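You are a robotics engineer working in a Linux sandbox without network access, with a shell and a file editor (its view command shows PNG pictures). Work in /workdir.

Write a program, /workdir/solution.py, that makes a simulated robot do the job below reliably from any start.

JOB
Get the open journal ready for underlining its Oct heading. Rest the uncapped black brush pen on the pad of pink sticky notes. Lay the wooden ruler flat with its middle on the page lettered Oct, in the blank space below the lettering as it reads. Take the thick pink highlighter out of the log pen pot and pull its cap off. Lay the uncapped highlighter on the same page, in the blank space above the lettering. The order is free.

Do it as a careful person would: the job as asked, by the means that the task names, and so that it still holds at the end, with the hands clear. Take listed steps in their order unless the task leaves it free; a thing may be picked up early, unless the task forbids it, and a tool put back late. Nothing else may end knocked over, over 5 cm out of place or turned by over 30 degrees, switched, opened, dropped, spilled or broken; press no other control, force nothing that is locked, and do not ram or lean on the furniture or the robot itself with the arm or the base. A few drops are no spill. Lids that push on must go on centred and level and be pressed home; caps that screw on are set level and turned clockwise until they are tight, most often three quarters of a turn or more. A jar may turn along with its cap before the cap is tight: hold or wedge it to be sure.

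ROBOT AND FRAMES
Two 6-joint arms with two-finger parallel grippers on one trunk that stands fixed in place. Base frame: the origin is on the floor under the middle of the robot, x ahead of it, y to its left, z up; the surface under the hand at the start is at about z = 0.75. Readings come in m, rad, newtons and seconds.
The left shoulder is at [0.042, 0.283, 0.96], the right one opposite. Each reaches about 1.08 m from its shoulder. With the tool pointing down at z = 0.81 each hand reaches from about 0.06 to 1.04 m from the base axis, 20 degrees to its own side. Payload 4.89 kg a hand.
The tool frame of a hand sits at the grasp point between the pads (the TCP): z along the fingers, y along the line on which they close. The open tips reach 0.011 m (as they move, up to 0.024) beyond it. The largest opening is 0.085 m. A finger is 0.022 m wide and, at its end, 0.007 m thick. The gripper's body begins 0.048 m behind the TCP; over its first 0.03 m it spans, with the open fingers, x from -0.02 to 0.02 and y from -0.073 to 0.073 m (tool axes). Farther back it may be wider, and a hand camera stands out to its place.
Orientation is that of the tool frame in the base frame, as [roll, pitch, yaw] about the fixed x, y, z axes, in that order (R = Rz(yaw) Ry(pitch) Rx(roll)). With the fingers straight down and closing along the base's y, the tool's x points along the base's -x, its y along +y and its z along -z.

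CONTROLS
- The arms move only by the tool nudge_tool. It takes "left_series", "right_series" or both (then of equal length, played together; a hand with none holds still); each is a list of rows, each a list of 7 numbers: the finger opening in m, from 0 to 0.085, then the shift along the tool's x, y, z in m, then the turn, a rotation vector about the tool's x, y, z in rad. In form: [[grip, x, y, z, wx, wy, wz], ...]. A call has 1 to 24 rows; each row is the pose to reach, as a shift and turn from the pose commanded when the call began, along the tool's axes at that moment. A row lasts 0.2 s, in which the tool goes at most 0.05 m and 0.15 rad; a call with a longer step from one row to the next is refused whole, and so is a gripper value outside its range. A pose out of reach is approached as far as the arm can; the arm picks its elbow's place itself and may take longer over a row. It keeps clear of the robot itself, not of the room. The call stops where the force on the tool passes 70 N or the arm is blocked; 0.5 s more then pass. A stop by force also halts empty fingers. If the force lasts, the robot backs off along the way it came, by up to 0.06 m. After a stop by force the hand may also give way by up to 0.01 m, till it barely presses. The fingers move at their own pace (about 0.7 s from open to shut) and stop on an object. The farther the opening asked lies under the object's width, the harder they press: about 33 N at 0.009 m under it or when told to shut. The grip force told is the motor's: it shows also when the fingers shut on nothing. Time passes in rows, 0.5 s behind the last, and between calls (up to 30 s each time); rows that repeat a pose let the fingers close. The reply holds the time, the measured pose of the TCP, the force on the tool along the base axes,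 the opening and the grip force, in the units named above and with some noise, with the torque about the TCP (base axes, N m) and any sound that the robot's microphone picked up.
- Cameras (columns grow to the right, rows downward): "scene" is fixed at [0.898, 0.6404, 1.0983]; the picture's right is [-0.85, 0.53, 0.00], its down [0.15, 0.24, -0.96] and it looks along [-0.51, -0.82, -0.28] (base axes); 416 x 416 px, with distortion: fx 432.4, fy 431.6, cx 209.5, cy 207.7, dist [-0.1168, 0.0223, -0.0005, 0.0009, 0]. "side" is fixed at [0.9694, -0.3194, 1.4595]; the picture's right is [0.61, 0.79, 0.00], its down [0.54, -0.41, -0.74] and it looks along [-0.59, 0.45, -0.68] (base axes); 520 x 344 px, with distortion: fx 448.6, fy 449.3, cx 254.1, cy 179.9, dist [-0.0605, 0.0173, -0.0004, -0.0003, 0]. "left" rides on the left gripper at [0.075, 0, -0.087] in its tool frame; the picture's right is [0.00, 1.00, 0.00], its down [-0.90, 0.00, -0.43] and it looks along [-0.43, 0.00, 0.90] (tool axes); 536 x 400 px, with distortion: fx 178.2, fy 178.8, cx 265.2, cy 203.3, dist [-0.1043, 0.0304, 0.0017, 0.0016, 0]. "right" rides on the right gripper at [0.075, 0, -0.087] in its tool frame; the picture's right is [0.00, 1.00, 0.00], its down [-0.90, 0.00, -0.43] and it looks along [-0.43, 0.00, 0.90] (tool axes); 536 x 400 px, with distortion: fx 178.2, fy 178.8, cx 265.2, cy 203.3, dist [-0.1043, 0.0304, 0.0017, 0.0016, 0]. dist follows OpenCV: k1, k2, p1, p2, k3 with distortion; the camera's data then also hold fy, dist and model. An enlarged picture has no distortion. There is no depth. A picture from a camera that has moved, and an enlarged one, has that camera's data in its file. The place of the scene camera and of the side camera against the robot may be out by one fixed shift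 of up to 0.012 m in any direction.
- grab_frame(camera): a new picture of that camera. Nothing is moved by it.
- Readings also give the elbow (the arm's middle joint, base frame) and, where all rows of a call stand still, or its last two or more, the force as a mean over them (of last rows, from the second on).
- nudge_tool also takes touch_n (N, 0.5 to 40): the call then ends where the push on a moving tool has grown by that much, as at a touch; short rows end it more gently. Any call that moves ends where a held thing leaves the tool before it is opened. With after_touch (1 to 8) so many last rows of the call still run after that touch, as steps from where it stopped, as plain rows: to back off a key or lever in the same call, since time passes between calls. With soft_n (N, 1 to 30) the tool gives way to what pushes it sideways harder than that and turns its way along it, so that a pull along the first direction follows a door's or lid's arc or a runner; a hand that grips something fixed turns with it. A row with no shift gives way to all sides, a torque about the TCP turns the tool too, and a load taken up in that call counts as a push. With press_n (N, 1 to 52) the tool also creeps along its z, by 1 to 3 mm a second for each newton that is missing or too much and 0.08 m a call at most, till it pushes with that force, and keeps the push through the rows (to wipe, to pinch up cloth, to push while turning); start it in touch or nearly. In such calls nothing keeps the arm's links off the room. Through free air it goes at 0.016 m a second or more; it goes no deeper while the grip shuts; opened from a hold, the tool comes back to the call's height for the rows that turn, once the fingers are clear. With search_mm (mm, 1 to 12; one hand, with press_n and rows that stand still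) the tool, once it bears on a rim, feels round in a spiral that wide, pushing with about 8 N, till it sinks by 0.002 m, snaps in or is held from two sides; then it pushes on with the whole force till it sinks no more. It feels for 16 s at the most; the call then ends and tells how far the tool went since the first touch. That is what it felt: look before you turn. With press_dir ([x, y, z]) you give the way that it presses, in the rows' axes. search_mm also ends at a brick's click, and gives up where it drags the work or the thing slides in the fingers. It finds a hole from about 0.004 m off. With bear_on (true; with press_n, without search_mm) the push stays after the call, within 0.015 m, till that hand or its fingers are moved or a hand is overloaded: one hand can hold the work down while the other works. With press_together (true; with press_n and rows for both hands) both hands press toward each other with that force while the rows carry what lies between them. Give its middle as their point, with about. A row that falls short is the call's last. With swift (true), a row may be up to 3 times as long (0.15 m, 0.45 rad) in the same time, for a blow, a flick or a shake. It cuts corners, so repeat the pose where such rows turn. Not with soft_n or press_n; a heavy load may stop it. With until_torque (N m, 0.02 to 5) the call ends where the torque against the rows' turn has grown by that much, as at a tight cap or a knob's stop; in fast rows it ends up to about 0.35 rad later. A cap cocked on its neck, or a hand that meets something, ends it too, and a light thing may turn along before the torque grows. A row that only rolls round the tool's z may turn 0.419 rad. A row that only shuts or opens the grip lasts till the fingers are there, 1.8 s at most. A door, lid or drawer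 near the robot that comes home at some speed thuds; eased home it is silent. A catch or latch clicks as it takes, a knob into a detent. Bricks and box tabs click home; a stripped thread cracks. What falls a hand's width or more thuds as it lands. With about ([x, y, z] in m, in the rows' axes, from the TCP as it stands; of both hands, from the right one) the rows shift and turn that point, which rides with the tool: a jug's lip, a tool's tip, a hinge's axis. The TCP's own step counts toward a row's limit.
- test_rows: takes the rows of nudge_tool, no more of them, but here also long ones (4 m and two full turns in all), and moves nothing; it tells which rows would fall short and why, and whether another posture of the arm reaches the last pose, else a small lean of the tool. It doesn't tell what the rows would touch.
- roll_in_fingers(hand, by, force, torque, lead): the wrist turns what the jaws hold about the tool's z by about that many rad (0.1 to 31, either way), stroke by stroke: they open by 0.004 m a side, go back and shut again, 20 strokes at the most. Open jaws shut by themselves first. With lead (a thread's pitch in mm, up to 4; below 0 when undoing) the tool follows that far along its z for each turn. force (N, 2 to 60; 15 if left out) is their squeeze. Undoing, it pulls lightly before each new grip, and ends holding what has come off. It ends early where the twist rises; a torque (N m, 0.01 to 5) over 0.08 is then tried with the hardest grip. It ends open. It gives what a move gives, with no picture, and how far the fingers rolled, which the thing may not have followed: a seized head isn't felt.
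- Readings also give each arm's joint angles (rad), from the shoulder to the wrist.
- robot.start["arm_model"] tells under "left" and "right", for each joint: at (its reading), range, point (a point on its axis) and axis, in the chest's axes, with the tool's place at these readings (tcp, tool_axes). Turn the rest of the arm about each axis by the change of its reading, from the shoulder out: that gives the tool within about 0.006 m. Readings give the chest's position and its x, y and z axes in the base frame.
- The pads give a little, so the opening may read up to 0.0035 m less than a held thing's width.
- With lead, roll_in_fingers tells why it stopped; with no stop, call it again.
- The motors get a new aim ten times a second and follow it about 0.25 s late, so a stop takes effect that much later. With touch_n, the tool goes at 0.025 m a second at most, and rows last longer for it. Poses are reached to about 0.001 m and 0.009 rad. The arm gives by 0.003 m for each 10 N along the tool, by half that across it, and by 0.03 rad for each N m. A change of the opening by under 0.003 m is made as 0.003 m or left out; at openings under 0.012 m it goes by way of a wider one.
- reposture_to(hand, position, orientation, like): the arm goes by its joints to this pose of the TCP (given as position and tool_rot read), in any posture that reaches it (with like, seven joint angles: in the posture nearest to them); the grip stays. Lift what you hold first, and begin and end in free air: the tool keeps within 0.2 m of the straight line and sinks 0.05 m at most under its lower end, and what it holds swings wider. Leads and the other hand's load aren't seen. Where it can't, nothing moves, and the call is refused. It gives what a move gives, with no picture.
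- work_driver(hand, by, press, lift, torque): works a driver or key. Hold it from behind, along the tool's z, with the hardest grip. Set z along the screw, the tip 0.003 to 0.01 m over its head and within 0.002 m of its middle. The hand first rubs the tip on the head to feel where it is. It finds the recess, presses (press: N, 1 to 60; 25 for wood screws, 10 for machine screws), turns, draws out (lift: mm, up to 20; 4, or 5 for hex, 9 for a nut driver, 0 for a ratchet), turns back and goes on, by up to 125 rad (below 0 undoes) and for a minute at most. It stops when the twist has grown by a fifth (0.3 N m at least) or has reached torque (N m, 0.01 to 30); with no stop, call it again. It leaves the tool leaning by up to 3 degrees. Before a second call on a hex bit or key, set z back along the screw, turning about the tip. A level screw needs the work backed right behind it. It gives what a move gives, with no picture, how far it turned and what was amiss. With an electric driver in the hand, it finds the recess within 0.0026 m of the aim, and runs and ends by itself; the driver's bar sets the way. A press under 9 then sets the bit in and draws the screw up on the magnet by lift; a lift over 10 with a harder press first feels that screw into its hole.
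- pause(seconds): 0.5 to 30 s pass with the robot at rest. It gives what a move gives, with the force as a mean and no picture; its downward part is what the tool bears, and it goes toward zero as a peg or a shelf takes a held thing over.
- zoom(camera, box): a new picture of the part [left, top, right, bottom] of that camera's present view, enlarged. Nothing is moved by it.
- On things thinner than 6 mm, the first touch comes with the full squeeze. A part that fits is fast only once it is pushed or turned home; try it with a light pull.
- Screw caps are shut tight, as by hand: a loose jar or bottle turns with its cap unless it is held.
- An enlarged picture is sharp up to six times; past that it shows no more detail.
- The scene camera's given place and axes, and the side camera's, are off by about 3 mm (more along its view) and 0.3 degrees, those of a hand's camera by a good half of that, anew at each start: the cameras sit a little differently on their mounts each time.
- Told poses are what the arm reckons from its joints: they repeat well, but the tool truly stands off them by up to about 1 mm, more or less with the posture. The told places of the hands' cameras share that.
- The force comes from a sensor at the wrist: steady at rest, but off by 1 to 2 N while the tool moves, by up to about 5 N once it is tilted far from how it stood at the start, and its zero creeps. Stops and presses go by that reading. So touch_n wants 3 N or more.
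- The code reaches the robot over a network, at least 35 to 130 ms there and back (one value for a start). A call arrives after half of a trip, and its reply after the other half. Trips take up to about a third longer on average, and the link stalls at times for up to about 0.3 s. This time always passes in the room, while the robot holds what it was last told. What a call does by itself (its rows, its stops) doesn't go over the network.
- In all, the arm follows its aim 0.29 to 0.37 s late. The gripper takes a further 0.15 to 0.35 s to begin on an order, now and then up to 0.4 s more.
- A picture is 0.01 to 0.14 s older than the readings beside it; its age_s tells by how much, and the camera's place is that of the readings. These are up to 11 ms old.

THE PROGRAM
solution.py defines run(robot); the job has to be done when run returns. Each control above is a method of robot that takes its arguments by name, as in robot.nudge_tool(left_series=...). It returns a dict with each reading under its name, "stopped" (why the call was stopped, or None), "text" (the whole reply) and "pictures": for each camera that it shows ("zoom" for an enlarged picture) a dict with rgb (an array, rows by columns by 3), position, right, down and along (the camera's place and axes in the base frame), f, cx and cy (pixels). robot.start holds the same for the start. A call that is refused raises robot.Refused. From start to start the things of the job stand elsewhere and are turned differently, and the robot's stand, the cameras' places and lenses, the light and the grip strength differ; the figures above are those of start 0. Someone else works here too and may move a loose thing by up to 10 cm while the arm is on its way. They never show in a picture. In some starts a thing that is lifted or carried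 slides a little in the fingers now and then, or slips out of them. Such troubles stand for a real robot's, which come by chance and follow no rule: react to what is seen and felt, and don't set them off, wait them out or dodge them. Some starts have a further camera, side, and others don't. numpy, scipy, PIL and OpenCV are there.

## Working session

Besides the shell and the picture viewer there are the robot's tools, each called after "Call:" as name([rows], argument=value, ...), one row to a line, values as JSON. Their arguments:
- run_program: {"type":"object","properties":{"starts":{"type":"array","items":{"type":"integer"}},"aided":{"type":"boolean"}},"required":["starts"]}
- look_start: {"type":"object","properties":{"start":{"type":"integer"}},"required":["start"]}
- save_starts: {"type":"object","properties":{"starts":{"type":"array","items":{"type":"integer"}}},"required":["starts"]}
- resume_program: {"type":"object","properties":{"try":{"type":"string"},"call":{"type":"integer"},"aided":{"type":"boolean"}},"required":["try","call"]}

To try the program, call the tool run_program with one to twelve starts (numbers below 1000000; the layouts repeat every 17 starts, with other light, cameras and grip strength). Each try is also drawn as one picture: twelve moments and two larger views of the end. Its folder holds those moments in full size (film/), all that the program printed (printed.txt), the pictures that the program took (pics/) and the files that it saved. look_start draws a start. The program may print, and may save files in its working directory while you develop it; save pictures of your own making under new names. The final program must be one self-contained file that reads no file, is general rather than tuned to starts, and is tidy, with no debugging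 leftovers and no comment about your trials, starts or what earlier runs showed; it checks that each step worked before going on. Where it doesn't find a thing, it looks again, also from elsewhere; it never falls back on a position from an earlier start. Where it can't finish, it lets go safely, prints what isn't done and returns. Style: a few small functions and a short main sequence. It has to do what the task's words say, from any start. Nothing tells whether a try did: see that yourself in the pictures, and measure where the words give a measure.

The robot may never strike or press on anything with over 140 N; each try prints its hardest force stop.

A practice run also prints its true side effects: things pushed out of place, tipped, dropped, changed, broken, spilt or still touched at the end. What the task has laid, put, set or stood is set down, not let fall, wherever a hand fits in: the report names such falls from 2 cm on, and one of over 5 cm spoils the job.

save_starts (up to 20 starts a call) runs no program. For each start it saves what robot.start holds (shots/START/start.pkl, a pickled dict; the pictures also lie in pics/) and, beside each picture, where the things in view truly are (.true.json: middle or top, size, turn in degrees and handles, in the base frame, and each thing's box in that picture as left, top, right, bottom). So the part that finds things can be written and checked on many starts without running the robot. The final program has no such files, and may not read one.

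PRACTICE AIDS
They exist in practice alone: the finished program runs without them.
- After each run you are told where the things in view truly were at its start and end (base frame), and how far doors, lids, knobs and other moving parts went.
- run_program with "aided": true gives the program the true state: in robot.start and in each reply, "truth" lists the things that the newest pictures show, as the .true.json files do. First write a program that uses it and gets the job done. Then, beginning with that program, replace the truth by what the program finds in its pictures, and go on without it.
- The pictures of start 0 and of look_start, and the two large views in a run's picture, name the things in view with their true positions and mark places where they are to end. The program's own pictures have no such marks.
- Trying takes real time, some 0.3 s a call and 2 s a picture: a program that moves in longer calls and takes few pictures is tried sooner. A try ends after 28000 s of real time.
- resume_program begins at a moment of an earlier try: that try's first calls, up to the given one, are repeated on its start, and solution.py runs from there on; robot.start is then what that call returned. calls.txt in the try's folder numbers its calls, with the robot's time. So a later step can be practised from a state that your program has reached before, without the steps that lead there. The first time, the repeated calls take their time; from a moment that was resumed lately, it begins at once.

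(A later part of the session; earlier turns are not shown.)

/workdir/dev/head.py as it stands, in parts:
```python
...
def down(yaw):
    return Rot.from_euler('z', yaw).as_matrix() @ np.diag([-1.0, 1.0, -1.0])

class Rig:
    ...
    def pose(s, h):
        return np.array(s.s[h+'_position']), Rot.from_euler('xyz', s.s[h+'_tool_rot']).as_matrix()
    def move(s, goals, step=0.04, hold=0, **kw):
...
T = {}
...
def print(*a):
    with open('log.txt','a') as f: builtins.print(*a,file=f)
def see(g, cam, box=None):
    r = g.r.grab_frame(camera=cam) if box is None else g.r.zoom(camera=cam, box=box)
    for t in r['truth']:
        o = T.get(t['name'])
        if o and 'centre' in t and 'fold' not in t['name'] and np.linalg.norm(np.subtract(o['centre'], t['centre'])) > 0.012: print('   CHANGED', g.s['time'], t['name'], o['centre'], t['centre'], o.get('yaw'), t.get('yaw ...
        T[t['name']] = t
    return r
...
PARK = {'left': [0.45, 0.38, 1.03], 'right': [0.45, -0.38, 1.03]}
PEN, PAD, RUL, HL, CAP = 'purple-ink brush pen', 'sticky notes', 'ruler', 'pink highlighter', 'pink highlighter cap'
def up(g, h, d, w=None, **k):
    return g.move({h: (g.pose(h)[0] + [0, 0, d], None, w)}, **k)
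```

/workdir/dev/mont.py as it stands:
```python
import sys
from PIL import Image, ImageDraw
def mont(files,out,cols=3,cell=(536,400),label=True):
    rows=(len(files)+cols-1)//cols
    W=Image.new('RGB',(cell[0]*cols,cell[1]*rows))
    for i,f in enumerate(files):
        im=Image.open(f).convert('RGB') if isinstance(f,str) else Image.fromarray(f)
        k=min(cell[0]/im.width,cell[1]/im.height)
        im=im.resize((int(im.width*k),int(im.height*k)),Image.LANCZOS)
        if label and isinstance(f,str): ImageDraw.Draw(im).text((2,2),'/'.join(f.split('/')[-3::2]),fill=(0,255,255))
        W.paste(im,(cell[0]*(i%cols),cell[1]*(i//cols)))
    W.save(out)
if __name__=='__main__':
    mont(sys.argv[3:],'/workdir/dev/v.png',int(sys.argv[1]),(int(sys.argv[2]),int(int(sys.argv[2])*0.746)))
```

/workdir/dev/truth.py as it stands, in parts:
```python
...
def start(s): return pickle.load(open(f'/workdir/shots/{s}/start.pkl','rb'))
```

Call:
run_program(starts=[1,3,6], aided=true)

```text
start 1: the program ran to its end; ended at 229 s after 93 calls; force stops 0; side effects: none; picture: runs/005_start1/film.png
truly, at the start (base frame, m): purple-ink brush pen middle [0.678, -0.008, 0.761], turned -1.0 degrees; sticky notes middle [0.538, -0.153, 0.755], turned -12.0 degrees; ruler middle [0.412, 0.266, 0.751], turned -164.0 degrees; october page foot space top [0.642, 0.08, 0.757], turned -90.0 degrees; pink highlighter middle [0.78, -0.023, 0.818], turned 77.0 degrees; october page heading space top [0.778, 0.08, 0.757], turned -90.0 degrees; macaron sticker middle [0.662, 0.329, 0.759], turned -91.0 degrees; sticker pack end flap middle [0.635, 0.366, 0.759], turned to -0.0 degrees (shut 0.0, open 178.0); coral sunburst sticker middle [0.619, 0.205, 0.766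], turned -90.0 degrees; pencil middle [0.66, -0.25, 0.754], turned -12.0 degrees; sticker sheet fold middle [0.641, 0.365, 0.758], turned to 0.9 degrees (shut 0.0, open 70.0); gold tassel middle [0.603, 0.345, 0.751], turned -70.0 degrees; sticker book cover middle [0.67, 0.345, 0.757], turned to -0.0 degrees (shut 0.0, open 175.0); cheesecake sticker middle [0.657, 0.368, 0.759], turned -94.0 degrees; sticker sheet fold middle [0.672, 0.363, 0.758], turned to 1.7 degrees (shut 0.0, open 70.0); sticker book middle [0.67, 0.345, 0.753], turned -94.0 degrees
truly, at the end (base frame, m): purple-ink brush pen middle [0.678, -0.008, 0.761], turned -1.0 degrees; sticky notes middle [0.538, -0.153, 0.755], turned -12.0 degrees; ruler middle [0.412, 0.108, 0.751], turned -121.0 degrees; october page foot space top [0.642, 0.08, 0.757], turned -90.0 degrees; pink highlighter middle [0.78, -0.023, 0.818], turned 77.0 degrees; october page heading space top [0.778, 0.08, 0.757], turned -90.0 degrees; striped planet sticker middle [0.621, 0.179, 0.766], turned -90.0 degrees; coral sunburst sticker middle [0.619, 0.205, 0.766], turned -90.0 degrees; purple pen cap middle [0.651, -0.162, 0.755], turned 32.0 degrees; thermal printer design dial middle [0.729, -0.402, 0.807], turned to -0.0 degrees (shut -45.0, open 45.0); october page middle [0.705, 0.079, 0.757], turned to -0.0 degrees (shut 0.0, open 178.0); blank page middle [0.705, 0.079, 0.756], turned to -0.0 degrees (shut 0.0, open 178.0); bullet journal middle [0.705, 0.08, 0.753], turned -90.0 degrees; pencil middle [0.66, -0.25, 0.754], turned -12.0 degrees; tracker page middle [0.706, 0.155, 0.761], turned to -0.3 degrees (shut 0.0, open 124.0); tracker page fold middle [0.706, 0.167, 0.764], turned to 0.0 degrees (shut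 0.0, open 60.0)
truly, parts that move: sticker pack end flap turns from 0 (shut) to 178 (open) degrees: -0 at the start, -0 to -0 on the way, -0 at the end; sticker sheet fold turns from 0 (shut) to 70 (open) degrees: 0.9 at the start, 0.9 to 0.9 on the way, 0.9 at the end; sticker book cover turns from 0 (shut) to 175 (open) degrees: -0 at the start, -0 to -0 on the way, -0 at the end; sticker sheet fold turns from 0 (shut) to 70 (open) degrees: 1.7 at the start, 1.7 to 1.7 on the way, 1.7 at the end; tracker page fold turns from 0 (shut) to 60 (open) degrees: 0 at the start, 0 to 0 on the way, 0 at the end; tracker page turns from 0 (shut) to 124 (open) degrees: -0.3 at the start, -0.3 to -0.3 on the way, -0.3 at the end; tracker page fold turns from 0 (shut) to 60 (open) degrees: -0.6 at the start, -0.6 to -0.6 on the way, -0.6 at the end; journal cover turns from 179 (shut) to 0 (open) degrees: -0 at the start, -0 to -0 on the way, -0 at the end

start 3: the program ran to its end; ended at 220 s after 93 calls; force stops 0; side effects: none; picture: runs/005_start3/film.png
truly, at the start (base frame, m): purple-ink brush pen middle [0.628, -0.008, 0.761], turned -1.0 degrees; sticky notes middle [0.331, -0.365, 0.755], turned -14.0 degrees; ruler middle [0.367, 0.351, 0.751], turned 119.0 degrees; october page foot space top [0.592, 0.08, 0.757], turned -90.0 degrees; pink highlighter middle [0.73, -0.022, 0.818], turned 77.0 degrees; october page heading space top [0.728, 0.08, 0.757], turned -90.0 degrees; striped planet sticker middle [0.571, 0.179, 0.766], turned -90.0 degrees; tracker page fold middle [0.656, 0.231, 0.763], turned to 0.8 degrees (shut 0.0, open 60.0); tracker page fold middle [0.656, 0.191, 0.766], turned to -0.6 degrees (shut 0.0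, open 60.0); tracker page fold middle [0.656, 0.272, 0.759], turned to 0.9 degrees (shut 0.0, open 60.0); earth sticker middle [0.675, 0.246, 0.762], turned -90.0 degrees; purple pen cap middle [0.601, -0.162, 0.755], turned 32.0 degrees; tracker page fold middle [0.656, 0.167, 0.764], turned to 0.0 degrees (shut 0.0, open 60.0); macaron sticker middle [0.612, 0.329, 0.759], turned -91.0 degrees; pencil middle [0.61, -0.25, 0.754], turned -12.0 degrees; journal cover middle [0.655, 0.223, 0.753], turned to -0.0 degrees (shut 179.0, open 0.0)
truly, at the end (base frame, m): purple-ink brush pen middle [0.628, -0.008, 0.761], turned -1.0 degrees; sticky notes middle [0.331, -0.365, 0.755], turned -14.0 degrees; ruler middle [0.369, 0.214, 0.751], turned 158.0 degrees; october page foot space top [0.592, 0.08, 0.757], turned -90.0 degrees; pink highlighter middle [0.73, -0.022, 0.818], turned 77.0 degrees; october page heading space top [0.728, 0.08, 0.757], turned -90.0 degrees; striped planet sticker middle [0.571, 0.179, 0.766], turned -90.0 degrees; tracker page fold middle [0.656, 0.167, 0.764], turned to 0.0 degrees (shut 0.0, open 60.0); tracker page fold middle [0.656, 0.191, 0.766], turned to -0.6 degrees (shut 0.0, open 60.0); tracker page middle [0.656, 0.155, 0.761], turned to -0.3 degrees (shut 0.0, open 124.0); gold tassel middle [0.553, 0.345, 0.751], turned -70.0 degrees; journal cover middle [0.655, 0.223, 0.753], turned to -0.0 degrees (shut 179.0, open 0.0); tracker page fold middle [0.656, 0.231, 0.763], turned to 0.8 degrees (shut 0.0, open 60.0); october page middle [0.655, 0.079, 0.757], turned to -0.0 degrees (shut 0.0, open 178.0); blank page middle [0.655, 0.079, 0.756], turned to -0.0 degrees (shut 0.0, open 178.0); bullet journal middle [0.655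, 0.08, 0.753], turned -90.0 degrees
truly, parts that move: tracker page fold turns from 0 (shut) to 60 (open) degrees: 0.8 at the start, 0.8 to 0.8 on the way, 0.8 at the end; tracker page fold turns from 0 (shut) to 60 (open) degrees: -0.6 at the start, -0.6 to -0.6 on the way, -0.6 at the end; tracker page fold turns from 0 (shut) to 60 (open) degrees: 0.9 at the start, 0.9 to 0.9 on the way, 0.9 at the end; tracker page fold turns from 0 (shut) to 60 (open) degrees: 0 at the start, 0 to 0 on the way, 0 at the end; journal cover turns from 179 (shut) to 0 (open) degrees: -0 at the start, -0 to -0 on the way, -0 at the end; sticker pack end flap turns from 0 (shut) to 178 (open) degrees: -0 at the start, -0 to -0 on the way, -0 at the end; sticker sheet fold turns from 0 (shut) to 70 (open) degrees: 0.9 at the start, 0.9 to 0.9 on the way, 0.9 at the end; sticker book cover turns from 0 (shut) to 175 (open) degrees: -0 at the start, -0 to -0 on the way, -0 at the end

start 6: the program ran to its end; ended at 228 s after 93 calls; force stops 0; side effects: none; picture: runs/005_start6/film.png
truly, at the start (base frame, m): purple-ink brush pen middle [0.628, -0.008, 0.761], turned -1.0 degrees; sticky notes middle [0.333, -0.18, 0.755], turned -140.0 degrees; ruler middle [0.43, 0.084, 0.751], turned -89.0 degrees; october page foot space top [0.592, 0.08, 0.757], turned -90.0 degrees; pink highlighter middle [0.73, -0.023, 0.818], turned 77.0 degrees; october page heading space top [0.728, 0.08, 0.757], turned -90.0 degrees; pink highlighter cap middle [0.725, -0.015, 0.866], turned 77.0 degrees; striped planet sticker middle [0.571, 0.179, 0.766], turned -90.0 degrees; pencil middle [0.61, -0.25, 0.754], turned -12.0 degrees; thermal printer design dial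 middle [0.679, -0.402, 0.807], turned to -0.0 degrees (shut -45.0, open 45.0); purple pen cap middle [0.601, -0.162, 0.755], turned 32.0 degrees; print key middle [0.677, -0.43, 0.802], slid to -0.0 (shut 0.0, open 0.002); tracker page fold middle [0.656, 0.191, 0.766], turned to -0.6 degrees (shut 0.0, open 60.0); tracker page fold middle [0.656, 0.167, 0.764], turned to 0.0 degrees (shut 0.0, open 60.0); tracker page fold middle [0.656, 0.231, 0.763], turned to 0.8 degrees (shut 0.0, open 60.0); tracker page middle [0.656, 0.155, 0.761], turned to -0.3 degrees (shut 0.0, open 124.0)
truly, at the end (base frame, m): purple-ink brush pen middle [0.628, -0.008, 0.761], turned -1.0 degrees; sticky notes middle [0.333, -0.18, 0.755], turned -140.0 degrees; ruler middle [0.424, -0.165, 0.759], turned -5.0 degrees; october page foot space top [0.592, 0.08, 0.757], turned -90.0 degrees; pink highlighter middle [0.73, -0.023, 0.818], turned 77.0 degrees; october page heading space top [0.728, 0.08, 0.757], turned -90.0 degrees; purple pen cap middle [0.601, -0.162, 0.755], turned 32.0 degrees; pencil middle [0.61, -0.25, 0.754], turned -12.0 degrees; log pen pot middle [0.748, -0.052, 0.782], turned -90.0 degrees; pink highlighter cap middle [0.725, -0.015, 0.866], turned 77.0 degrees; thermal printer design dial middle [0.679, -0.402, 0.807], turned to -0.0 degrees (shut -45.0, open 45.0); october page middle [0.655, 0.079, 0.757], turned to -0.0 degrees (shut 0.0, open 178.0); blank page middle [0.655, 0.079, 0.756], turned to -0.0 degrees (shut 0.0, open 178.0); bullet journal middle [0.655, 0.08, 0.753], turned -90.0 degrees; print key middle [0.677, -0.43, 0.802], slid to -0.0 (shut 0.0, open 0.002); thermal printer power switch middle [0.675, -0.449, 0.805], slid to 0.0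 (shut 0.0, open 0.01)
truly, parts that move: thermal printer design dial turns from -45 (shut) to 45 (open) degrees: -0 at the start, -0 to -0 on the way, -0 at the end; print key slides from 0 (shut) to 2 (open) mm: -0 at the start, -0 to -0 on the way, -0 at the end; tracker page fold turns from 0 (shut) to 60 (open) degrees: -0.6 at the start, -0.6 to -0.6 on the way, -0.6 at the end; tracker page fold turns from 0 (shut) to 60 (open) degrees: 0 at the start, 0 to 0 on the way, 0 at the end; tracker page fold turns from 0 (shut) to 60 (open) degrees: 0.8 at the start, 0.8 to 0.8 on the way, 0.8 at the end; tracker page turns from 0 (shut) to 124 (open) degrees: -0.3 at the start, -0.3 to -0.3 on the way, -0.3 at the end; october page turns from 0 (shut) to 178 (open) degrees: -0 at the start, -0 to -0 on the way, -0 at the end; journal cover turns from 179 (shut) to 0 (open) degrees: -0 at the start, -0 to -0 on the way, -0 at the end
```

```bash
cd /workdir; for s in 1 3 6; do echo == $s; grep -v CHANGED runs/005_start$s/log.txt | cut -c1-330; done; ls runs/005_start1/pics/*zoom.png runs/003_start0/pics/*.png | sed 's/.*pics.//' | tr '\n' ' '; Z=$(ls runs/005_start1/pics/*zoom.png runs/005_start3/pics/*zoom.png| head -3); L=$(ls runs/003_start0/pics/0[456]*_{left,right,side}.png | sort | tail -7 | head -6); python3 dev/mont.py 3 536 $Z $L
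```

```text
== 1
0.024 0.7716 0.7733 3.0 35.4 (0.034, 22.0, 0) (0.0244, 61.3, 0) stopped in row 4 (left hand): the held thing left the tool; the commanded pose is now the measured one (0.0244, 61.6, 0) (0.0244, 61.1, 0) (0.0244, 61.4, 0) (0.0244, 61.3, 0)
0.032 0.7716 0.7733 3.4 19.7 (0.034, 21.3, 0) (0.034, 21.9, 0) (0.034, 21.5, 0) (0.034, 21.5, 0) (0.034, 22.3, 0) (0.034, 22.2, 0)
0.024 0.7718 0.7733 1.9 36.4 (0.034, 22.1, 0) (0.0241, 61.5, 0) stopped in row 4 (left hand): the held thing left the tool; the commanded pose is now the measured one (0.0241, 61.8, 0) (0.0241, 61.4, 0) (0.0241, 61.0, 0) (0.0241, 61.3, 0)
0.032 0.7716 0.7733 2.1 19.1 (0.0314, 61.9, 0) stopped in row 2 (left hand): the held thing left the tool; the commanded pose is now the measured one (0.0314, 61.6, 0) (0.0314, 62.3, 0) (0.0314, 61.8, 0) (0.0314, 61.1, 0) (0.0314, 60.9, 0)
0.0 0.7718 0.7733 0.7 41.8 (0.034, 22.3, 0) (0.034, 21.5, 0) (0.034, 21.7, 0) (0.034, 22.1, 0) (0.034, 22.0, 0) (0.034, 21.9, 0)
0.029 0.7716 0.7733 1.0 20.6 (0.0284, 62.7, 0) stopped in row 2 (left hand): the held thing left the tool; the commanded pose is now the measured one (0.0284, 62.5, 0) (0.0284, 62.4, 0) (0.0284, 61.7, 0) (0.0284, 62.1, 0) (0.0284, 62.0, 0)
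== 3
0.024 0.7717 0.7732 6.8 29.3 (0.034, 21.7, 0) (0.034, 21.9, 0) (0.034, 21.9, 0) (0.034, 21.3, 0) (0.034, 21.7, 1) (0.034, 21.7, 1)
0.032 0.7716 0.7736 2.1 18.7 (0.034, 21.3, 0) (0.034, 21.6, 0) (0.034, 21.4, 0) (0.034, 21.4, 0) (0.034, 21.1, 0) (0.034, 21.2, 0)
0.024 0.7716 0.7733 1.5 30.0 (0.034, 21.8, 0) (0.034, 21.2, 0) (0.034, 22.1, 0) (0.024, 62.7, 0) stopped in row 4 (left hand): the held thing left the tool; the commanded pose is now the measured one (0.024, 62.9, 0) (0.024, 62.9, 0)
0.032 0.7715 0.7731 -0.3 19.3 (0.0293, 61.7, 0) stopped in row 2 (left hand): the held thing left the tool; the commanded pose is now the measured one (0.0325, 61.6, 0) (0.0325, 61.5, 0) (0.0325, 61.5, 0) (0.0325, 62.0, 0) (0.0325, 62.0, 0)
0.0 0.7717 0.7735 3.1 34.0 (0.034, 22.3, 0) (0.034, 21.5, 1) (0.034, 21.6, 0) (0.0, 61.5, 0) stopped in row 4 (left hand): the held thing left the tool; the commanded pose is now the measured one (0.0, 61.6, 0) (0.0, 61.6, 0)
0.029 0.7716 0.7731 0.3 20.0 (0.034, 22.1, 0) (0.034, 21.9, 0) (0.034, 22.0, 0) (0.034, 21.4, 0) (0.034, 21.3, 0) (0.034, 22.2, 0)
== 6
0.024 0.7715 0.7733 1.2 31.0 (0.0341, 21.2, 0) (0.0245, 61.3, 0) stopped in row 4 (left hand): the held thing left the tool; the commanded pose is now the measured one (0.0245, 61.3, 0) (0.0245, 61.3, 0) (0.0245, 61.3, 0) (0.0245, 61.1, 0)
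0.032 0.7716 0.7731 2.1 20.2 (0.0341, 22.0, 0) (0.0273, 61.5, 0) stopped in row 4 (left hand): the held thing left the tool; the commanded pose is now the measured one (0.0319, 62.0, 0) (0.0319, 61.1, 0) (0.0319, 61.6, 0) (0.0319, 61.4, 0)
0.024 0.7713 0.7734 1.2 31.7 (0.0341, 21.4, 0) (0.0341, 21.4, 1) (0.0341, 21.9, 0) (0.0239, 50.6, 1) stopped in row 4 (left hand): the held thing left the tool; the commanded pose is now the measured one (0.0239, 50.5, 1) (0.0239, 50.3, 1)
0.032 0.7715 0.7732 3.1 21.0 (0.0335, 12.6, 1) (0.0335, 12.9, 1) (0.0335, 12.5, 1) (0.0335, 12.3, 1) (0.0335, 12.3, 1) (0.0335, 12.1, 1)
0.0 0.7714 0.7733 1.8 35.7 (0.0341, 14.2, 3) (0.0341, 18.7, 2) (0.0341, 18.6, 2) (0.0341, 18.6, 2) (0.0341, 18.3, 2) (0.0341, 18.1, 2)
0.029 0.7716 0.7732 0.5 21.2 (0.0341, 13.9, 3) (0.0341, 14.3, 4) (0.0341, 14.6, 3) (0.0341, 14.1, 4) (0.0341, 14.7, 4) (0.0341, 14.6, 4)
000_left.png 000_right.png 000_scene.png 000_side.png 002_right.png 004_right.png 010_right.png 014_right.png 021_right.png 025_left.png 027_left.png 034_left.png 039_left.png 044_left.png 046_zoom.png 049_right.png 051_right.png 053_right.png 057_right.png 062_left.png 063_right.png 064_scene.png 067_side.png 079_left.png 080_right.png 081_side.png 085_left.png 091_left.png 096_right.png 099_side.png 028_zoom.png 113_zoom.png 
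```

View /workdir/dev/v.png

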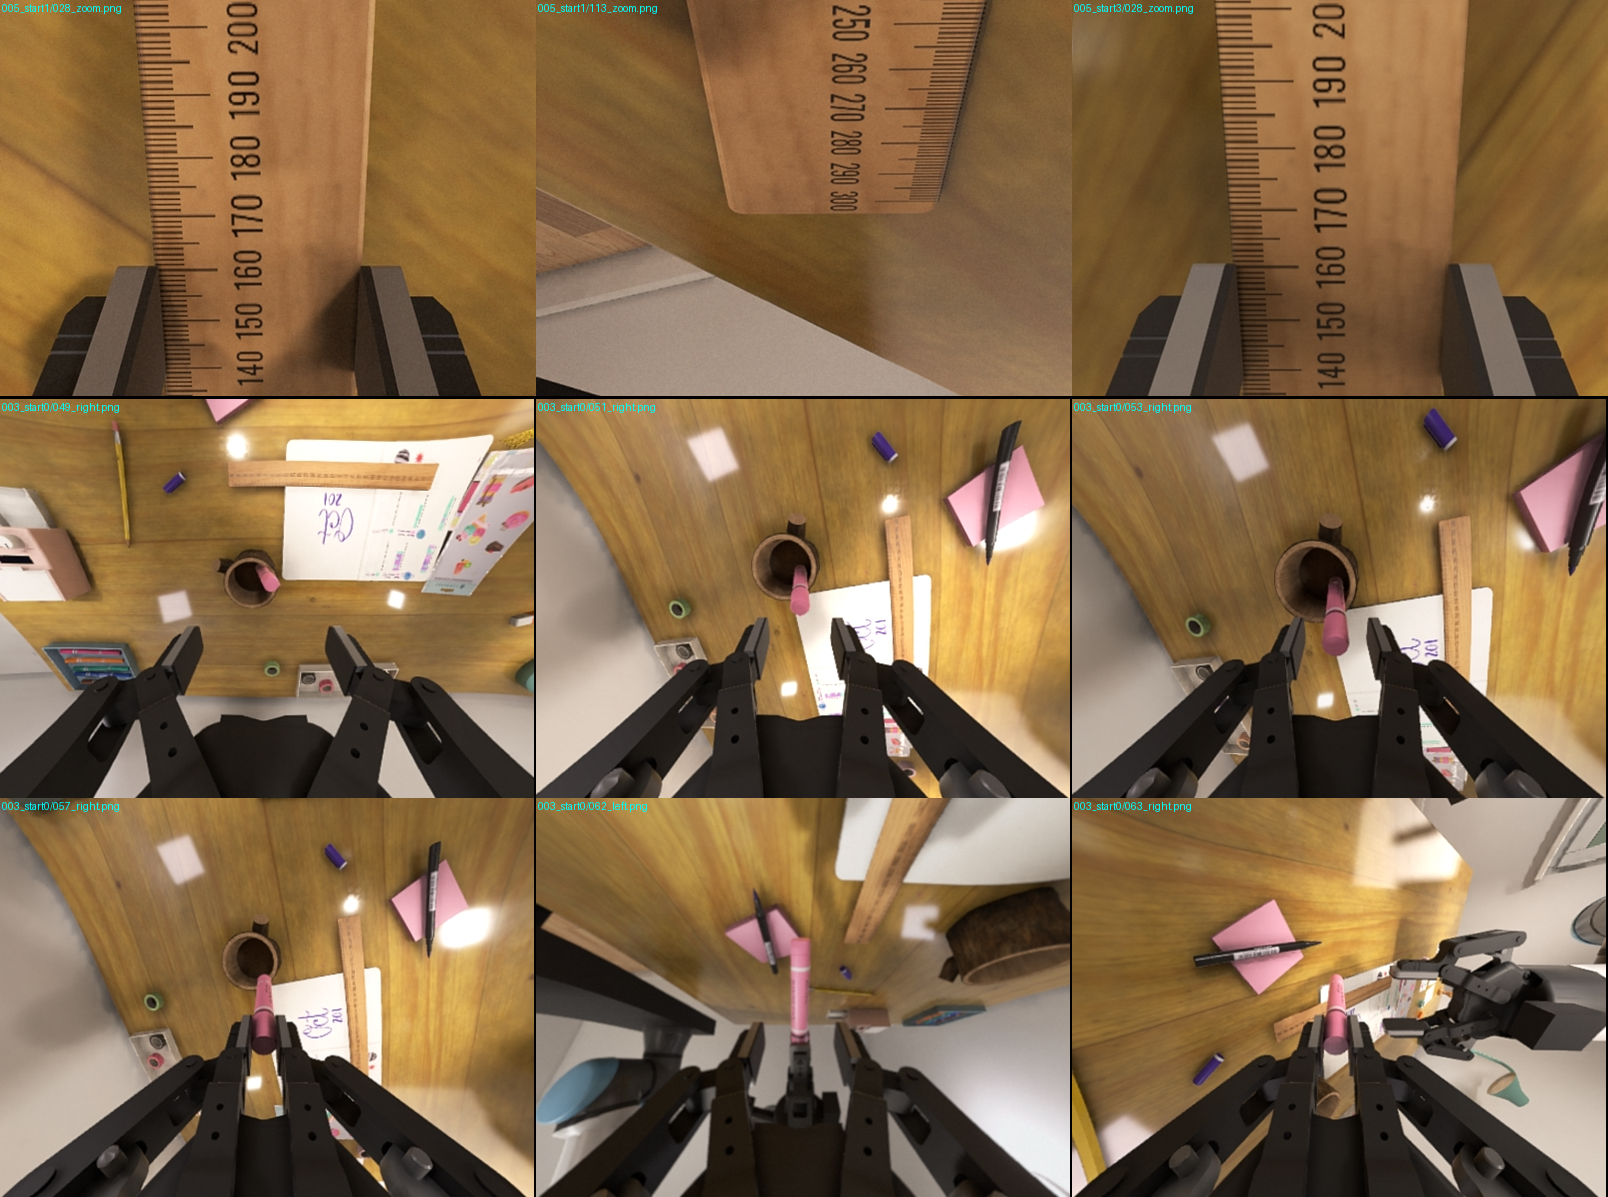

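```bash
cd /workdir; python3 - <<'E'
import re,numpy as np
for s in range(1,9):
    L=open(f'runs/004_start{s}/log.txt').read().split('\n'); out=[]
    for i,l in enumerate(L):
        for tag,h,name in (('pen up','R','pen'),('pen down','R','pen'),('hl out','R','cap'),('V in','R','cap'),('pulled','R','cap'),('cap down','R','cap'),('barrel shut','L','highlighter'),('hl down','L','highlighter')):
            if l.startswith(tag):
                p=np.array(eval(re.search(r'\| '+h+r' (\[.*?\])',l).group(1)))
                for m in L[i+1:i+3]:
                    k=re.match(r'^     .*'+name+r' (\[.*?\]) \S+ (\S+)',m)
                    if k: out.append(f"{tag} {1000*np.linalg.norm(np.array(eval(k.group(1)))-p):.0f}/{k.group(2)}")
    print(s,'; '.join(out))
E
P=runs/003_start0/pics; python3 - <<'E'
from PIL import Image
import sys; sys.path.insert(0,'/workdir/dev')
from mont import mont
import numpy as np,glob
P='/workdir/runs/003_start0/pics/'
c=lambda f,b:np.array(Image.open(f).convert('RGB').crop(b))
f2=sorted(glob.glob('/workdir/runs/004_start2/pics/*right.png'))[-1]
mont([c(P+'079_left.png',(168,100,368,300)),c(P+'080_right.png',(168,100,368,300)),c(P+'091_left.png',(168,60,368,260)),c(f2,(130,60,400,260))],'/workdir/dev/v.png',4,(400,400))
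E
```

```text
1 pen up 15/86; pen down 15/86; hl out 16/10; V in 16/45; barrel shut 15/45; pulled 16/45; hl down 14/91; cap down 16/0
2 pen up 15/86; pen down 15/85; hl out 16/10; V in 16/45; barrel shut 14/45; pulled 16/45; hl down 13/89; cap down 52/90
3 pen up 16/86; pen down 15/85; hl out 16/9; V in 16/45; barrel shut 15/45; pulled 15/45; hl down 14/90; cap down 16/1
4 pen up 15/86; pen down 15/85; hl out 16/8; V in 16/45; barrel shut 15/45; pulled 17/45; hl down 15/90; cap down 17/1
5 pen up 15/86; pen down 15/86; hl out 16/10; V in 16/45; barrel shut 14/45; pulled 16/45; hl down 15/90; cap down 16/1
6 pen up 15/86; pen down 15/85; hl out 16/9; V in 16/45; barrel shut 15/45; pulled 16/45; hl down 14/89; cap down 17/1
7 pen up 15/86; pen down 16/85; hl out 17/9; V in 17/45; barrel shut 13/45; pulled 16/45; hl down 14/89; cap down 17/1
8 pen up 16/86; pen down 16/86; hl out 16/10; V in 16/45; barrel shut 14/45; pulled 16/45; hl down 14/90; cap down 16/1
```

View /workdir/dev/v.png

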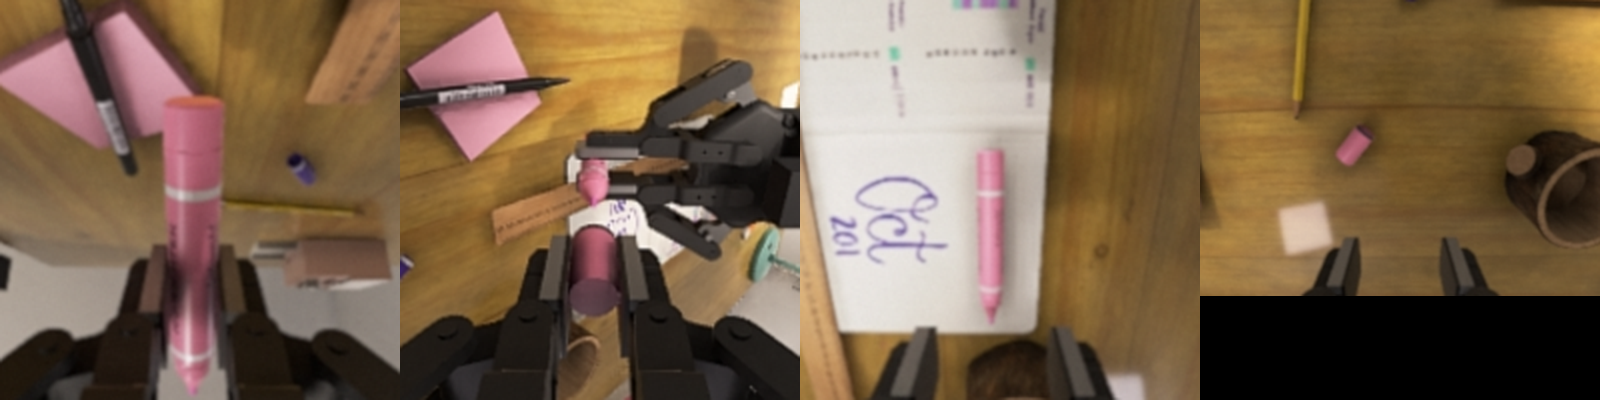

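```bash
cd /workdir; cat dev/head.py > solution.py; cat >> solution.py <<'E'
def run(robot):
    g = Rig(robot)
    for t in robot.start['truth']: T[t['name']] = t
    c0 = np.array([0.36, 0.25, 0])
    for i in range(16):
        w = 0.024; slow = i % 2; press = (i // 2) % 2
        c = np.array(T[RUL]['centre']); a = (np.radians(T[RUL]['yaw']) + 0.75 * np.pi) % np.pi - 0.75 * np.pi
        g.move({'right': (PARK['right'], down(0), 0.085), 'left': ([c[0], c[1], 0.83], down(a), 0.046)}); see(g, 'left')
        c = np.array(T[RUL]['centre']); a = (np.radians(T[RUL]['yaw']) + 0.75 * np.pi) % np.pi - 0.75 * np.pi
        g.move({'left': ([c[0], c[1], 0.785], down(a), 0.046)}, hold=3)
        up(g, 'left', -0.02, step=0.002, touch_n=4); z0 = g.pose('left')[0][2]
        if not press: up(g, 'left', 0.0012)
        g.s = robot.nudge_tool(left_series=[[w] + [0.0] * 6]); g.grip['left'] = w
        out = ['slow' if slow else 'fast', 'press' if press else 'light', g.s['left_position'][2], g.s['left_force'][2], g.s['left_gripper_force']]
        def note():
            t = [t for t in g.s['truth'] if t['name'] == RUL]
            out.append(round(1000 * (g.s['left_position'][2] - t[0]['centre'][2]), 1) if t else None)
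            if g.s['stopped']: out.append(g.s['stopped'][:17])
            return g.s['left_gripper_width'] > 0.03
        up(g, 'left', 0.04, step=0.004 if slow else 0.04)
        if note():
          for k in range(4):
            p = g.pose('left')[0]
            g.move({'left': ([c0[0], c0[1] + (0.05 if p[1] < c0[1] else -0.05), p[2]], down(a + 0.3 * (1 - k % 2)), None)}, step=0.012 if slow else 0.04)
            if not note(): break
        print(*out)
        if g.s['left_gripper_width'] > 0.03: up(g, 'left', -0.045, step=0.003, touch_n=3)
        g.s = robot.nudge_tool(left_series=[[0.046] + [0.0] * 6]); g.grip['left'] = 0.046
        up(g, 'left', 0.03)
E
```

```text
(no output)
```

Call:
run_program(starts=[4,7,8], aided=true)

```text
start 4: the program ran to its end; ended at 304 s after 187 calls; force stops 3, the hardest at 80 N; side effects: none; picture: runs/006_start4/film.png
truly, at the start (base frame, m): purple-ink brush pen middle [0.578, -0.008, 0.761], turned -1.0 degrees; sticky notes middle [0.401, -0.338, 0.755], turned 132.0 degrees; ruler middle [0.407, 0.141, 0.751], turned 86.0 degrees; october page foot space top [0.542, 0.08, 0.757], turned -90.0 degrees; pink highlighter middle [0.68, -0.022, 0.818], turned 77.0 degrees; october page heading space top [0.678, 0.08, 0.757], turned -90.0 degrees; pink highlighter cap middle [0.675, -0.015, 0.866], turned 77.0 degrees; tracker page fold middle [0.606, 0.191, 0.766], turned to -0.6 degrees (shut 0.0, open 60.0); tracker page fold middle [0.606, 0.167, 0.764], turned to 0.0 degrees (shut 0.0, open 60.0); striped planet sticker middle [0.521, 0.179, 0.766], turned -90.0 degrees; tracker page middle [0.606, 0.155, 0.761], turned to -0.3 degrees (shut 0.0, open 124.0); tracker page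 fold middle [0.606, 0.231, 0.763], turned to 0.8 degrees (shut 0.0, open 60.0); earth sticker middle [0.625, 0.246, 0.762], turned -90.0 degrees; journal cover middle [0.605, 0.223, 0.753], turned to -0.0 degrees (shut 179.0, open 0.0); tracker page fold middle [0.606, 0.272, 0.759], turned to 0.9 degrees (shut 0.0, open 60.0); october page middle [0.605, 0.079, 0.757], turned to -0.0 degrees (shut 0.0, open 178.0)
truly, at the end (base frame, m): purple-ink brush pen middle [0.578, -0.008, 0.761], turned -1.0 degrees; sticky notes middle [0.401, -0.338, 0.755], turned 132.0 degrees; ruler middle [0.355, 0.299, 0.751], turned 151.0 degrees; october page foot space top [0.542, 0.08, 0.757], turned -90.0 degrees; pink highlighter middle [0.68, -0.022, 0.818], turned 77.0 degrees; october page heading space top [0.678, 0.08, 0.757], turned -90.0 degrees; gold tassel middle [0.503, 0.345, 0.751], turned -70.0 degrees; sticker pack end flap middle [0.535, 0.366, 0.759], turned to -0.0 degrees (shut 0.0, open 178.0); sticker sheet fold middle [0.541, 0.365, 0.758], turned to 0.9 degrees (shut 0.0, open 70.0); striped planet sticker middle [0.521, 0.179, 0.764], turned -90.0 degrees; macaron sticker middle [0.562, 0.329, 0.759], turned -91.0 degrees; cheesecake sticker middle [0.557, 0.368, 0.759], turned -94.0 degrees; sticker book cover middle [0.57, 0.345, 0.757], turned to -0.0 degrees (shut 0.0, open 175.0); sticker book middle [0.57, 0.345, 0.753], turned -94.0 degrees; sticker sheet fold middle [0.572, 0.363, 0.758], turned to 1.7 degrees (shut 0.0, open 70.0); cupcake sticker middle [0.558, 0.398, 0.759], turned -94.0 degrees
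truly, parts that move: tracker page fold turns from 0 (shut) to 60 (open) degrees: -0.6 at the start, -0.6 to -0.6 on the way, -0.6 at the end; tracker page fold turns from 0 (shut) to 60 (open) degrees: 0 at the start, 0 to 0 on the way, -0 at the end; tracker page turns from 0 (shut) to 124 (open) degrees: -0.3 at the start, -0.5 to -0.3 on the way, -0.5 at the end; tracker page fold turns from 0 (shut) to 60 (open) degrees: 0.8 at the start, 0.8 to 1.2 on the way, 1.2 at the end; journal cover turns from 179 (shut) to 0 (open) degrees: -0 at the start, -0 to -0 on the way, -0 at the end; tracker page fold turns from 0 (shut) to 60 (open) degrees: 0.9 at the start, 0.9 to 0.9 on the way, 0.9 at the end; october page turns from 0 (shut) to 178 (open) degrees: -0 at the start, -0 to -0 on the way, -0 at the end; sticker pack end flap turns from 0 (shut) to 178 (open) degrees: -0 at the start, -0 to -0 on the way, -0 at the end

start 7: the program ran to its end; ended at 302 s after 192 calls; force stops 0; side effects: none; picture: runs/006_start7/film.png
truly, at the start (base frame, m): purple-ink brush pen middle [0.628, 0.042, 0.761], turned -1.0 degrees; sticky notes middle [0.384, -0.28, 0.755], turned 175.0 degrees; ruler middle [0.402, 0.128, 0.751], turned -113.0 degrees; october page foot space top [0.592, 0.13, 0.757], turned -90.0 degrees; pink highlighter middle [0.73, 0.027, 0.818], turned 77.0 degrees; october page heading space top [0.728, 0.13, 0.757], turned -90.0 degrees; striped planet sticker middle [0.571, 0.229, 0.766], turned -90.0 degrees; tracker page fold middle [0.656, 0.241, 0.766], turned to -0.6 degrees (shut 0.0, open 60.0); tracker page fold middle [0.656, 0.217, 0.764], turned to 0.0 degrees (shut 0.0, open 60.0); tracker page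 fold middle [0.656, 0.281, 0.763], turned to 0.8 degrees (shut 0.0, open 60.0); tracker page middle [0.656, 0.205, 0.761], turned to -0.3 degrees (shut 0.0, open 124.0); pink highlighter cap middle [0.725, 0.035, 0.866], turned 77.0 degrees; earth sticker middle [0.675, 0.296, 0.762], turned -90.0 degrees; thermal printer design dial middle [0.679, -0.352, 0.807], turned to -0.0 degrees (shut -45.0, open 45.0); journal cover middle [0.655, 0.273, 0.753], turned to -0.0 degrees (shut 179.0, open 0.0); tracker page fold middle [0.656, 0.322, 0.759], turned to 0.9 degrees (shut 0.0, open 60.0)
truly, at the end (base frame, m): purple-ink brush pen middle [0.628, 0.042, 0.761], turned -1.0 degrees; sticky notes middle [0.384, -0.28, 0.755], turned 175.0 degrees; ruler middle [0.36, 0.201, 0.751], turned -72.0 degrees; october page foot space top [0.592, 0.13, 0.757], turned -90.0 degrees; pink highlighter middle [0.73, 0.027, 0.818], turned 77.0 degrees; october page heading space top [0.728, 0.13, 0.757], turned -90.0 degrees; striped planet sticker middle [0.571, 0.229, 0.766], turned -90.0 degrees; coral sunburst sticker middle [0.569, 0.255, 0.766], turned -90.0 degrees; slim teal star sticker middle [0.59, 0.242, 0.766], turned -90.0 degrees; gold tassel middle [0.553, 0.395, 0.751], turned -70.0 degrees; tracker page fold middle [0.656, 0.217, 0.764], turned to 0.0 degrees (shut 0.0, open 60.0); tracker page middle [0.656, 0.205, 0.761], turned to -0.3 degrees (shut 0.0, open 124.0); tracker page fold middle [0.656, 0.241, 0.766], turned to -0.6 degrees (shut 0.0, open 60.0); october page middle [0.655, 0.129, 0.757], turned to -0.0 degrees (shut 0.0, open 178.0); bullet journal middle [0.655, 0.13, 0.753], turned -90.0 degrees; journal cover middle [0.655, 0.273, 0.753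], turned to -0.0 degrees (shut 179.0, open 0.0)
truly, parts that move: tracker page fold turns from 0 (shut) to 60 (open) degrees: -0.6 at the start, -0.6 to -0.6 on the way, -0.6 at the end; tracker page fold turns from 0 (shut) to 60 (open) degrees: 0 at the start, 0 to 0 on the way, 0 at the end; tracker page fold turns from 0 (shut) to 60 (open) degrees: 0.8 at the start, 0.8 to 0.8 on the way, 0.8 at the end; tracker page turns from 0 (shut) to 124 (open) degrees: -0.3 at the start, -0.3 to -0.3 on the way, -0.3 at the end; thermal printer design dial turns from -45 (shut) to 45 (open) degrees: -0 at the start, -0 to -0 on the way, -0 at the end; journal cover turns from 179 (shut) to 0 (open) degrees: -0 at the start, -0 to -0 on the way, -0 at the end; tracker page fold turns from 0 (shut) to 60 (open) degrees: 0.9 at the start, 0.9 to 0.9 on the way, 0.9 at the end; october page turns from 0 (shut) to 178 (open) degrees: -0 at the start, -0 to -0 on the way, -0 at the end

start 8: the program ran to its end; ended at 373 s after 216 calls; force stops 0; side effects: none; picture: runs/006_start8/film.png
truly, at the start (base frame, m): purple-ink brush pen middle [0.628, -0.008, 0.761], turned -1.0 degrees; sticky notes middle [0.358, -0.04, 0.755], turned 114.0 degrees; ruler middle [0.392, 0.165, 0.751], turned -122.0 degrees; october page foot space top [0.592, 0.08, 0.757], turned -90.0 degrees; pink highlighter middle [0.73, -0.023, 0.818], turned 77.0 degrees; october page heading space top [0.728, 0.08, 0.757], turned -90.0 degrees; thermal printer design dial middle [0.679, -0.402, 0.807], turned to -0.0 degrees (shut -45.0, open 45.0); pencil middle [0.61, -0.25, 0.754], turned -12.0 degrees; tracker page fold middle [0.656, 0.231, 0.763], turned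 to 0.8 degrees (shut 0.0, open 60.0); striped planet sticker middle [0.571, 0.179, 0.766], turned -90.0 degrees; tracker page fold middle [0.656, 0.191, 0.766], turned to -0.6 degrees (shut 0.0, open 60.0); earth sticker middle [0.675, 0.246, 0.762], turned -90.0 degrees; tracker page fold middle [0.656, 0.272, 0.759], turned to 0.9 degrees (shut 0.0, open 60.0); tracker page fold middle [0.656, 0.167, 0.764], turned to 0.0 degrees (shut 0.0, open 60.0); journal cover middle [0.655, 0.223, 0.753], turned to -0.0 degrees (shut 179.0, open 0.0); macaron sticker middle [0.612, 0.329, 0.759], turned -91.0 degrees
truly, at the end (base frame, m): purple-ink brush pen middle [0.628, -0.008, 0.761], turned -1.0 degrees; sticky notes middle [0.358, -0.04, 0.755], turned 114.0 degrees; ruler middle [0.36, 0.2, 0.751], turned -119.0 degrees; october page foot space top [0.592, 0.08, 0.757], turned -90.0 degrees; pink highlighter middle [0.73, -0.023, 0.818], turned 77.0 degrees; october page heading space top [0.728, 0.08, 0.757], turned -90.0 degrees; coral sunburst sticker middle [0.569, 0.205, 0.766], turned -90.0 degrees; striped planet sticker middle [0.571, 0.179, 0.766], turned -90.0 degrees; slim teal star sticker middle [0.59, 0.192, 0.766], turned -90.0 degrees; gold tassel middle [0.553, 0.345, 0.751], turned -70.0 degrees; sticker pack end flap middle [0.585, 0.366, 0.759], turned to -0.0 degrees (shut 0.0, open 178.0); macaron sticker middle [0.612, 0.329, 0.759], turned -91.0 degrees; sticker sheet fold middle [0.591, 0.365, 0.758], turned to 0.9 degrees (shut 0.0, open 70.0); tracker page fold middle [0.656, 0.191, 0.766], turned to -0.6 degrees (shut 0.0, open 60.0); tracker page fold middle [0.656, 0.231, 0.763], turned to 0.8 degrees (shut 0.0, open 60.0); tracker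 page fold middle [0.656, 0.167, 0.764], turned to 0.0 degrees (shut 0.0, open 60.0)
truly, parts that move: thermal printer design dial turns from -45 (shut) to 45 (open) degrees: -0 at the start, -0 to -0 on the way, -0 at the end; tracker page fold turns from 0 (shut) to 60 (open) degrees: 0.8 at the start, 0.8 to 0.8 on the way, 0.8 at the end; tracker page fold turns from 0 (shut) to 60 (open) degrees: -0.6 at the start, -0.6 to -0.6 on the way, -0.6 at the end; tracker page fold turns from 0 (shut) to 60 (open) degrees: 0.9 at the start, 0.9 to 0.9 on the way, 0.9 at the end; tracker page fold turns from 0 (shut) to 60 (open) degrees: 0 at the start, 0 to 0 on the way, 0 at the end; journal cover turns from 179 (shut) to 0 (open) degrees: -0 at the start, -0 to -0 on the way, -0 at the end; tracker page turns from 0 (shut) to 124 (open) degrees: -0.3 at the start, -0.3 to -0.3 on the way, -0.3 at the end; october page turns from 0 (shut) to 178 (open) degrees: -0 at the start, -0 to -0 on the way, -0 at the end
```

```bash
cd /workdir; for s in 4 7 8; do echo == $s; grep -v CHANGED runs/006_start$s/log.txt | cut -c1-130; done
```

```text
== 4
fast light 0.7733 1.7 30.6 61.6 stopped in row 2 
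slow light 0.7732 2.0 30.5 21.7 22.1 22.0 21.4 21.1
fast press 0.773 5.4 32.6 22.0 21.3 21.2 22.0 59.7 stopped in row 3 
slow press 0.773 4.2 32.1 21.7 21.2 21.4 21.6 21.8
fast light 0.7729 1.8 32.3 21.7 21.8 21.5 61.6 stopped in row 3 
slow light 0.7731 8.8 32.2 21.6 61.6 stopped in row 6 
fast press 0.7732 -0.1 32.5 55.0
slow press 0.7729 6.0 32.3 21.2 20.9 21.2 21.0 21.7
fast light 0.7732 0.1 32.0 21.5 21.1 21.2 21.6 21.9
slow light 0.7732 1.7 31.9 21.1 21.2 21.3 21.8 21.4
fast press 0.7743 1.7 32.5 21.0 21.5 21.8 21.5 61.7 stopped in row 3 
slow press 0.7732 2.6 31.9 55.3 stopped in row 10
fast light 0.7733 0.6 31.2 21.8 21.5 21.2 61.5 stopped in row 3 
slow light 0.7731 3.9 31.4 21.3 21.3 21.5 22.0 21.7
fast press 0.7731 4.5 32.3 21.5 21.8 21.4 21.2 21.1
slow press 0.7729 5.5 32.2 21.5 60.3 stopped in row 9 
== 7
fast light 0.7733 2.8 28.7 61.8 stopped in row 2 
slow light 0.7735 1.8 28.1 21.7 61.8 stopped in row 6 
fast press 0.7734 5.3 29.2 21.8 21.8 21.2 22.0 21.8
slow press 0.7731 5.6 28.9 21.6 21.8 22.1 21.2 21.8
fast light 0.7731 1.7 29.6 22.3 21.5 21.6 22.1 21.7
slow light 0.7732 1.0 28.9 22.1 21.3 21.2 21.4 21.5
fast press 0.7733 4.9 29.8 28.2
slow press 0.7734 5.3 29.4 43.8 stopped in row 7 
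fast light 0.7735 2.8 29.1 21.5 22.2 21.9 61.8 stopped in row 3 
slow light 0.7734 2.9 28.8 22.0 21.6 22.0 21.8 62.1 stopped in row 6 
fast press 0.7734 6.2 29.1 21.8 21.8 21.4 21.6 22.1
slow press 0.7732 6.0 30.0 21.6 21.6 21.3 21.6 21.6
fast light 0.7734 2.8 29.3 22.1 21.7 21.4 61.4 stopped in row 3 
slow light 0.7733 1.9 30.1 21.7 21.8 22.3 21.6 22.0
fast press 0.7734 5.7 29.8 21.8 21.1 21.9 21.4 21.9
slow press 0.7735 5.0 29.7 21.8 21.9 21.7 21.9 21.3
== 8
fast light 0.7731 1.5 31.1 21.6 21.3 21.6 21.1 21.7
slow light 0.7731 2.1 32.3 22.0 21.1 21.4 21.5 21.3
fast press 0.773 4.7 31.8 21.5 21.2 21.2 22.0 21.7
slow press 0.773 4.7 31.9 21.3 21.2 21.4 22.1 21.9
fast light 0.7732 2.2 32.3 21.7 21.5 21.5 21.3 21.4
slow light 0.773 2.0 32.2 21.8 21.6 21.6 21.6 22.0
fast press 0.7731 5.5 32.0 21.6 21.0 21.4 21.9 21.2
slow press 0.7733 4.9 32.4 21.3 21.3 22.2 21.6 21.7
fast light 0.773 2.3 32.3 21.5 22.0 21.3 22.0 21.3
slow light 0.7733 1.7 32.1 21.9 21.4 21.7 21.3 21.7
fast press 0.7733 3.8 32.3 21.5 21.3 21.1 21.8 21.4
slow press 0.7731 3.4 32.6 21.7 21.3 22.0 21.9 21.7
fast light 0.7732 1.9 32.5 21.9 21.9 21.4 21.7 21.6
slow light 0.7731 1.3 32.0 21.5 21.4 21.5 21.5 21.2
fast press 0.773 5.0 32.5 21.6 21.4 21.9 21.9 21.2
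slow press 0.7731 5.8 32.1 21.6 21.1 21.9 22.1 21.5
```

```bash
cd /workdir; grep -v -E '^[0-9]+ [0-9.]+ s [a-z_]+$' runs/006_start4/calls.txt | sed 's/the force on the tool changed.*/TOUCH/' | grep -v TOUCH | cut -c1-200 | head -20; grep CHANGED runs/006_start4/log.txt | cut -c1-110
```

```text
   CHANGED 43.2 ruler [0.407, 0.141, 0.751] [0.36, 0.2, 0.751] 85.0 85.0
   CHANGED 59.0 ruler [0.36, 0.2, 0.751] [0.36, 0.247, 0.751] 85.0 93.0
   CHANGED 84.4 ruler [0.36, 0.247, 0.751] [0.36, 0.2, 0.751] 93.0 93.0
   CHANGED 100.4 ruler [0.36, 0.2, 0.751] [0.36, 0.302, 0.751] 93.0 110.0
   CHANGED 116.0 ruler [0.36, 0.302, 0.751] [0.367, 0.267, 0.751] 110.0 119.0
   CHANGED 151.9 ruler [0.367, 0.267, 0.751] [0.36, 0.3, 0.751] 119.0 119.0
   CHANGED 243.7 ruler [0.361, 0.302, 0.751] [0.359, 0.198, 0.751] 119.0 136.0
```

```bash
cd /workdir; python3 - <<'E'
s=open('solution.py').read()
s=s.replace("def run(robot):\n    g = Rig(robot)","""class W:
    def __init__(s, r): s.r = r; s.start = r.start
    def __getattr__(s, n): return getattr(s.r, n)
    def nudge_tool(s, **k):
        o = s.r.nudge_tool(**k)
        if o['stopped'] and 'as much as was asked' not in o['stopped']: print('  STOP', o['time'], o['stopped'], np.round(k['left_series'][-1], 3), o['left_position'], o['left_force'], o['left_gripper_width'])
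        return o
def run(robot):
    robot = W(robot)
    g = Rig(robot)""")
open('solution.py','w').write(s)
E
```

```text
(no output)
```

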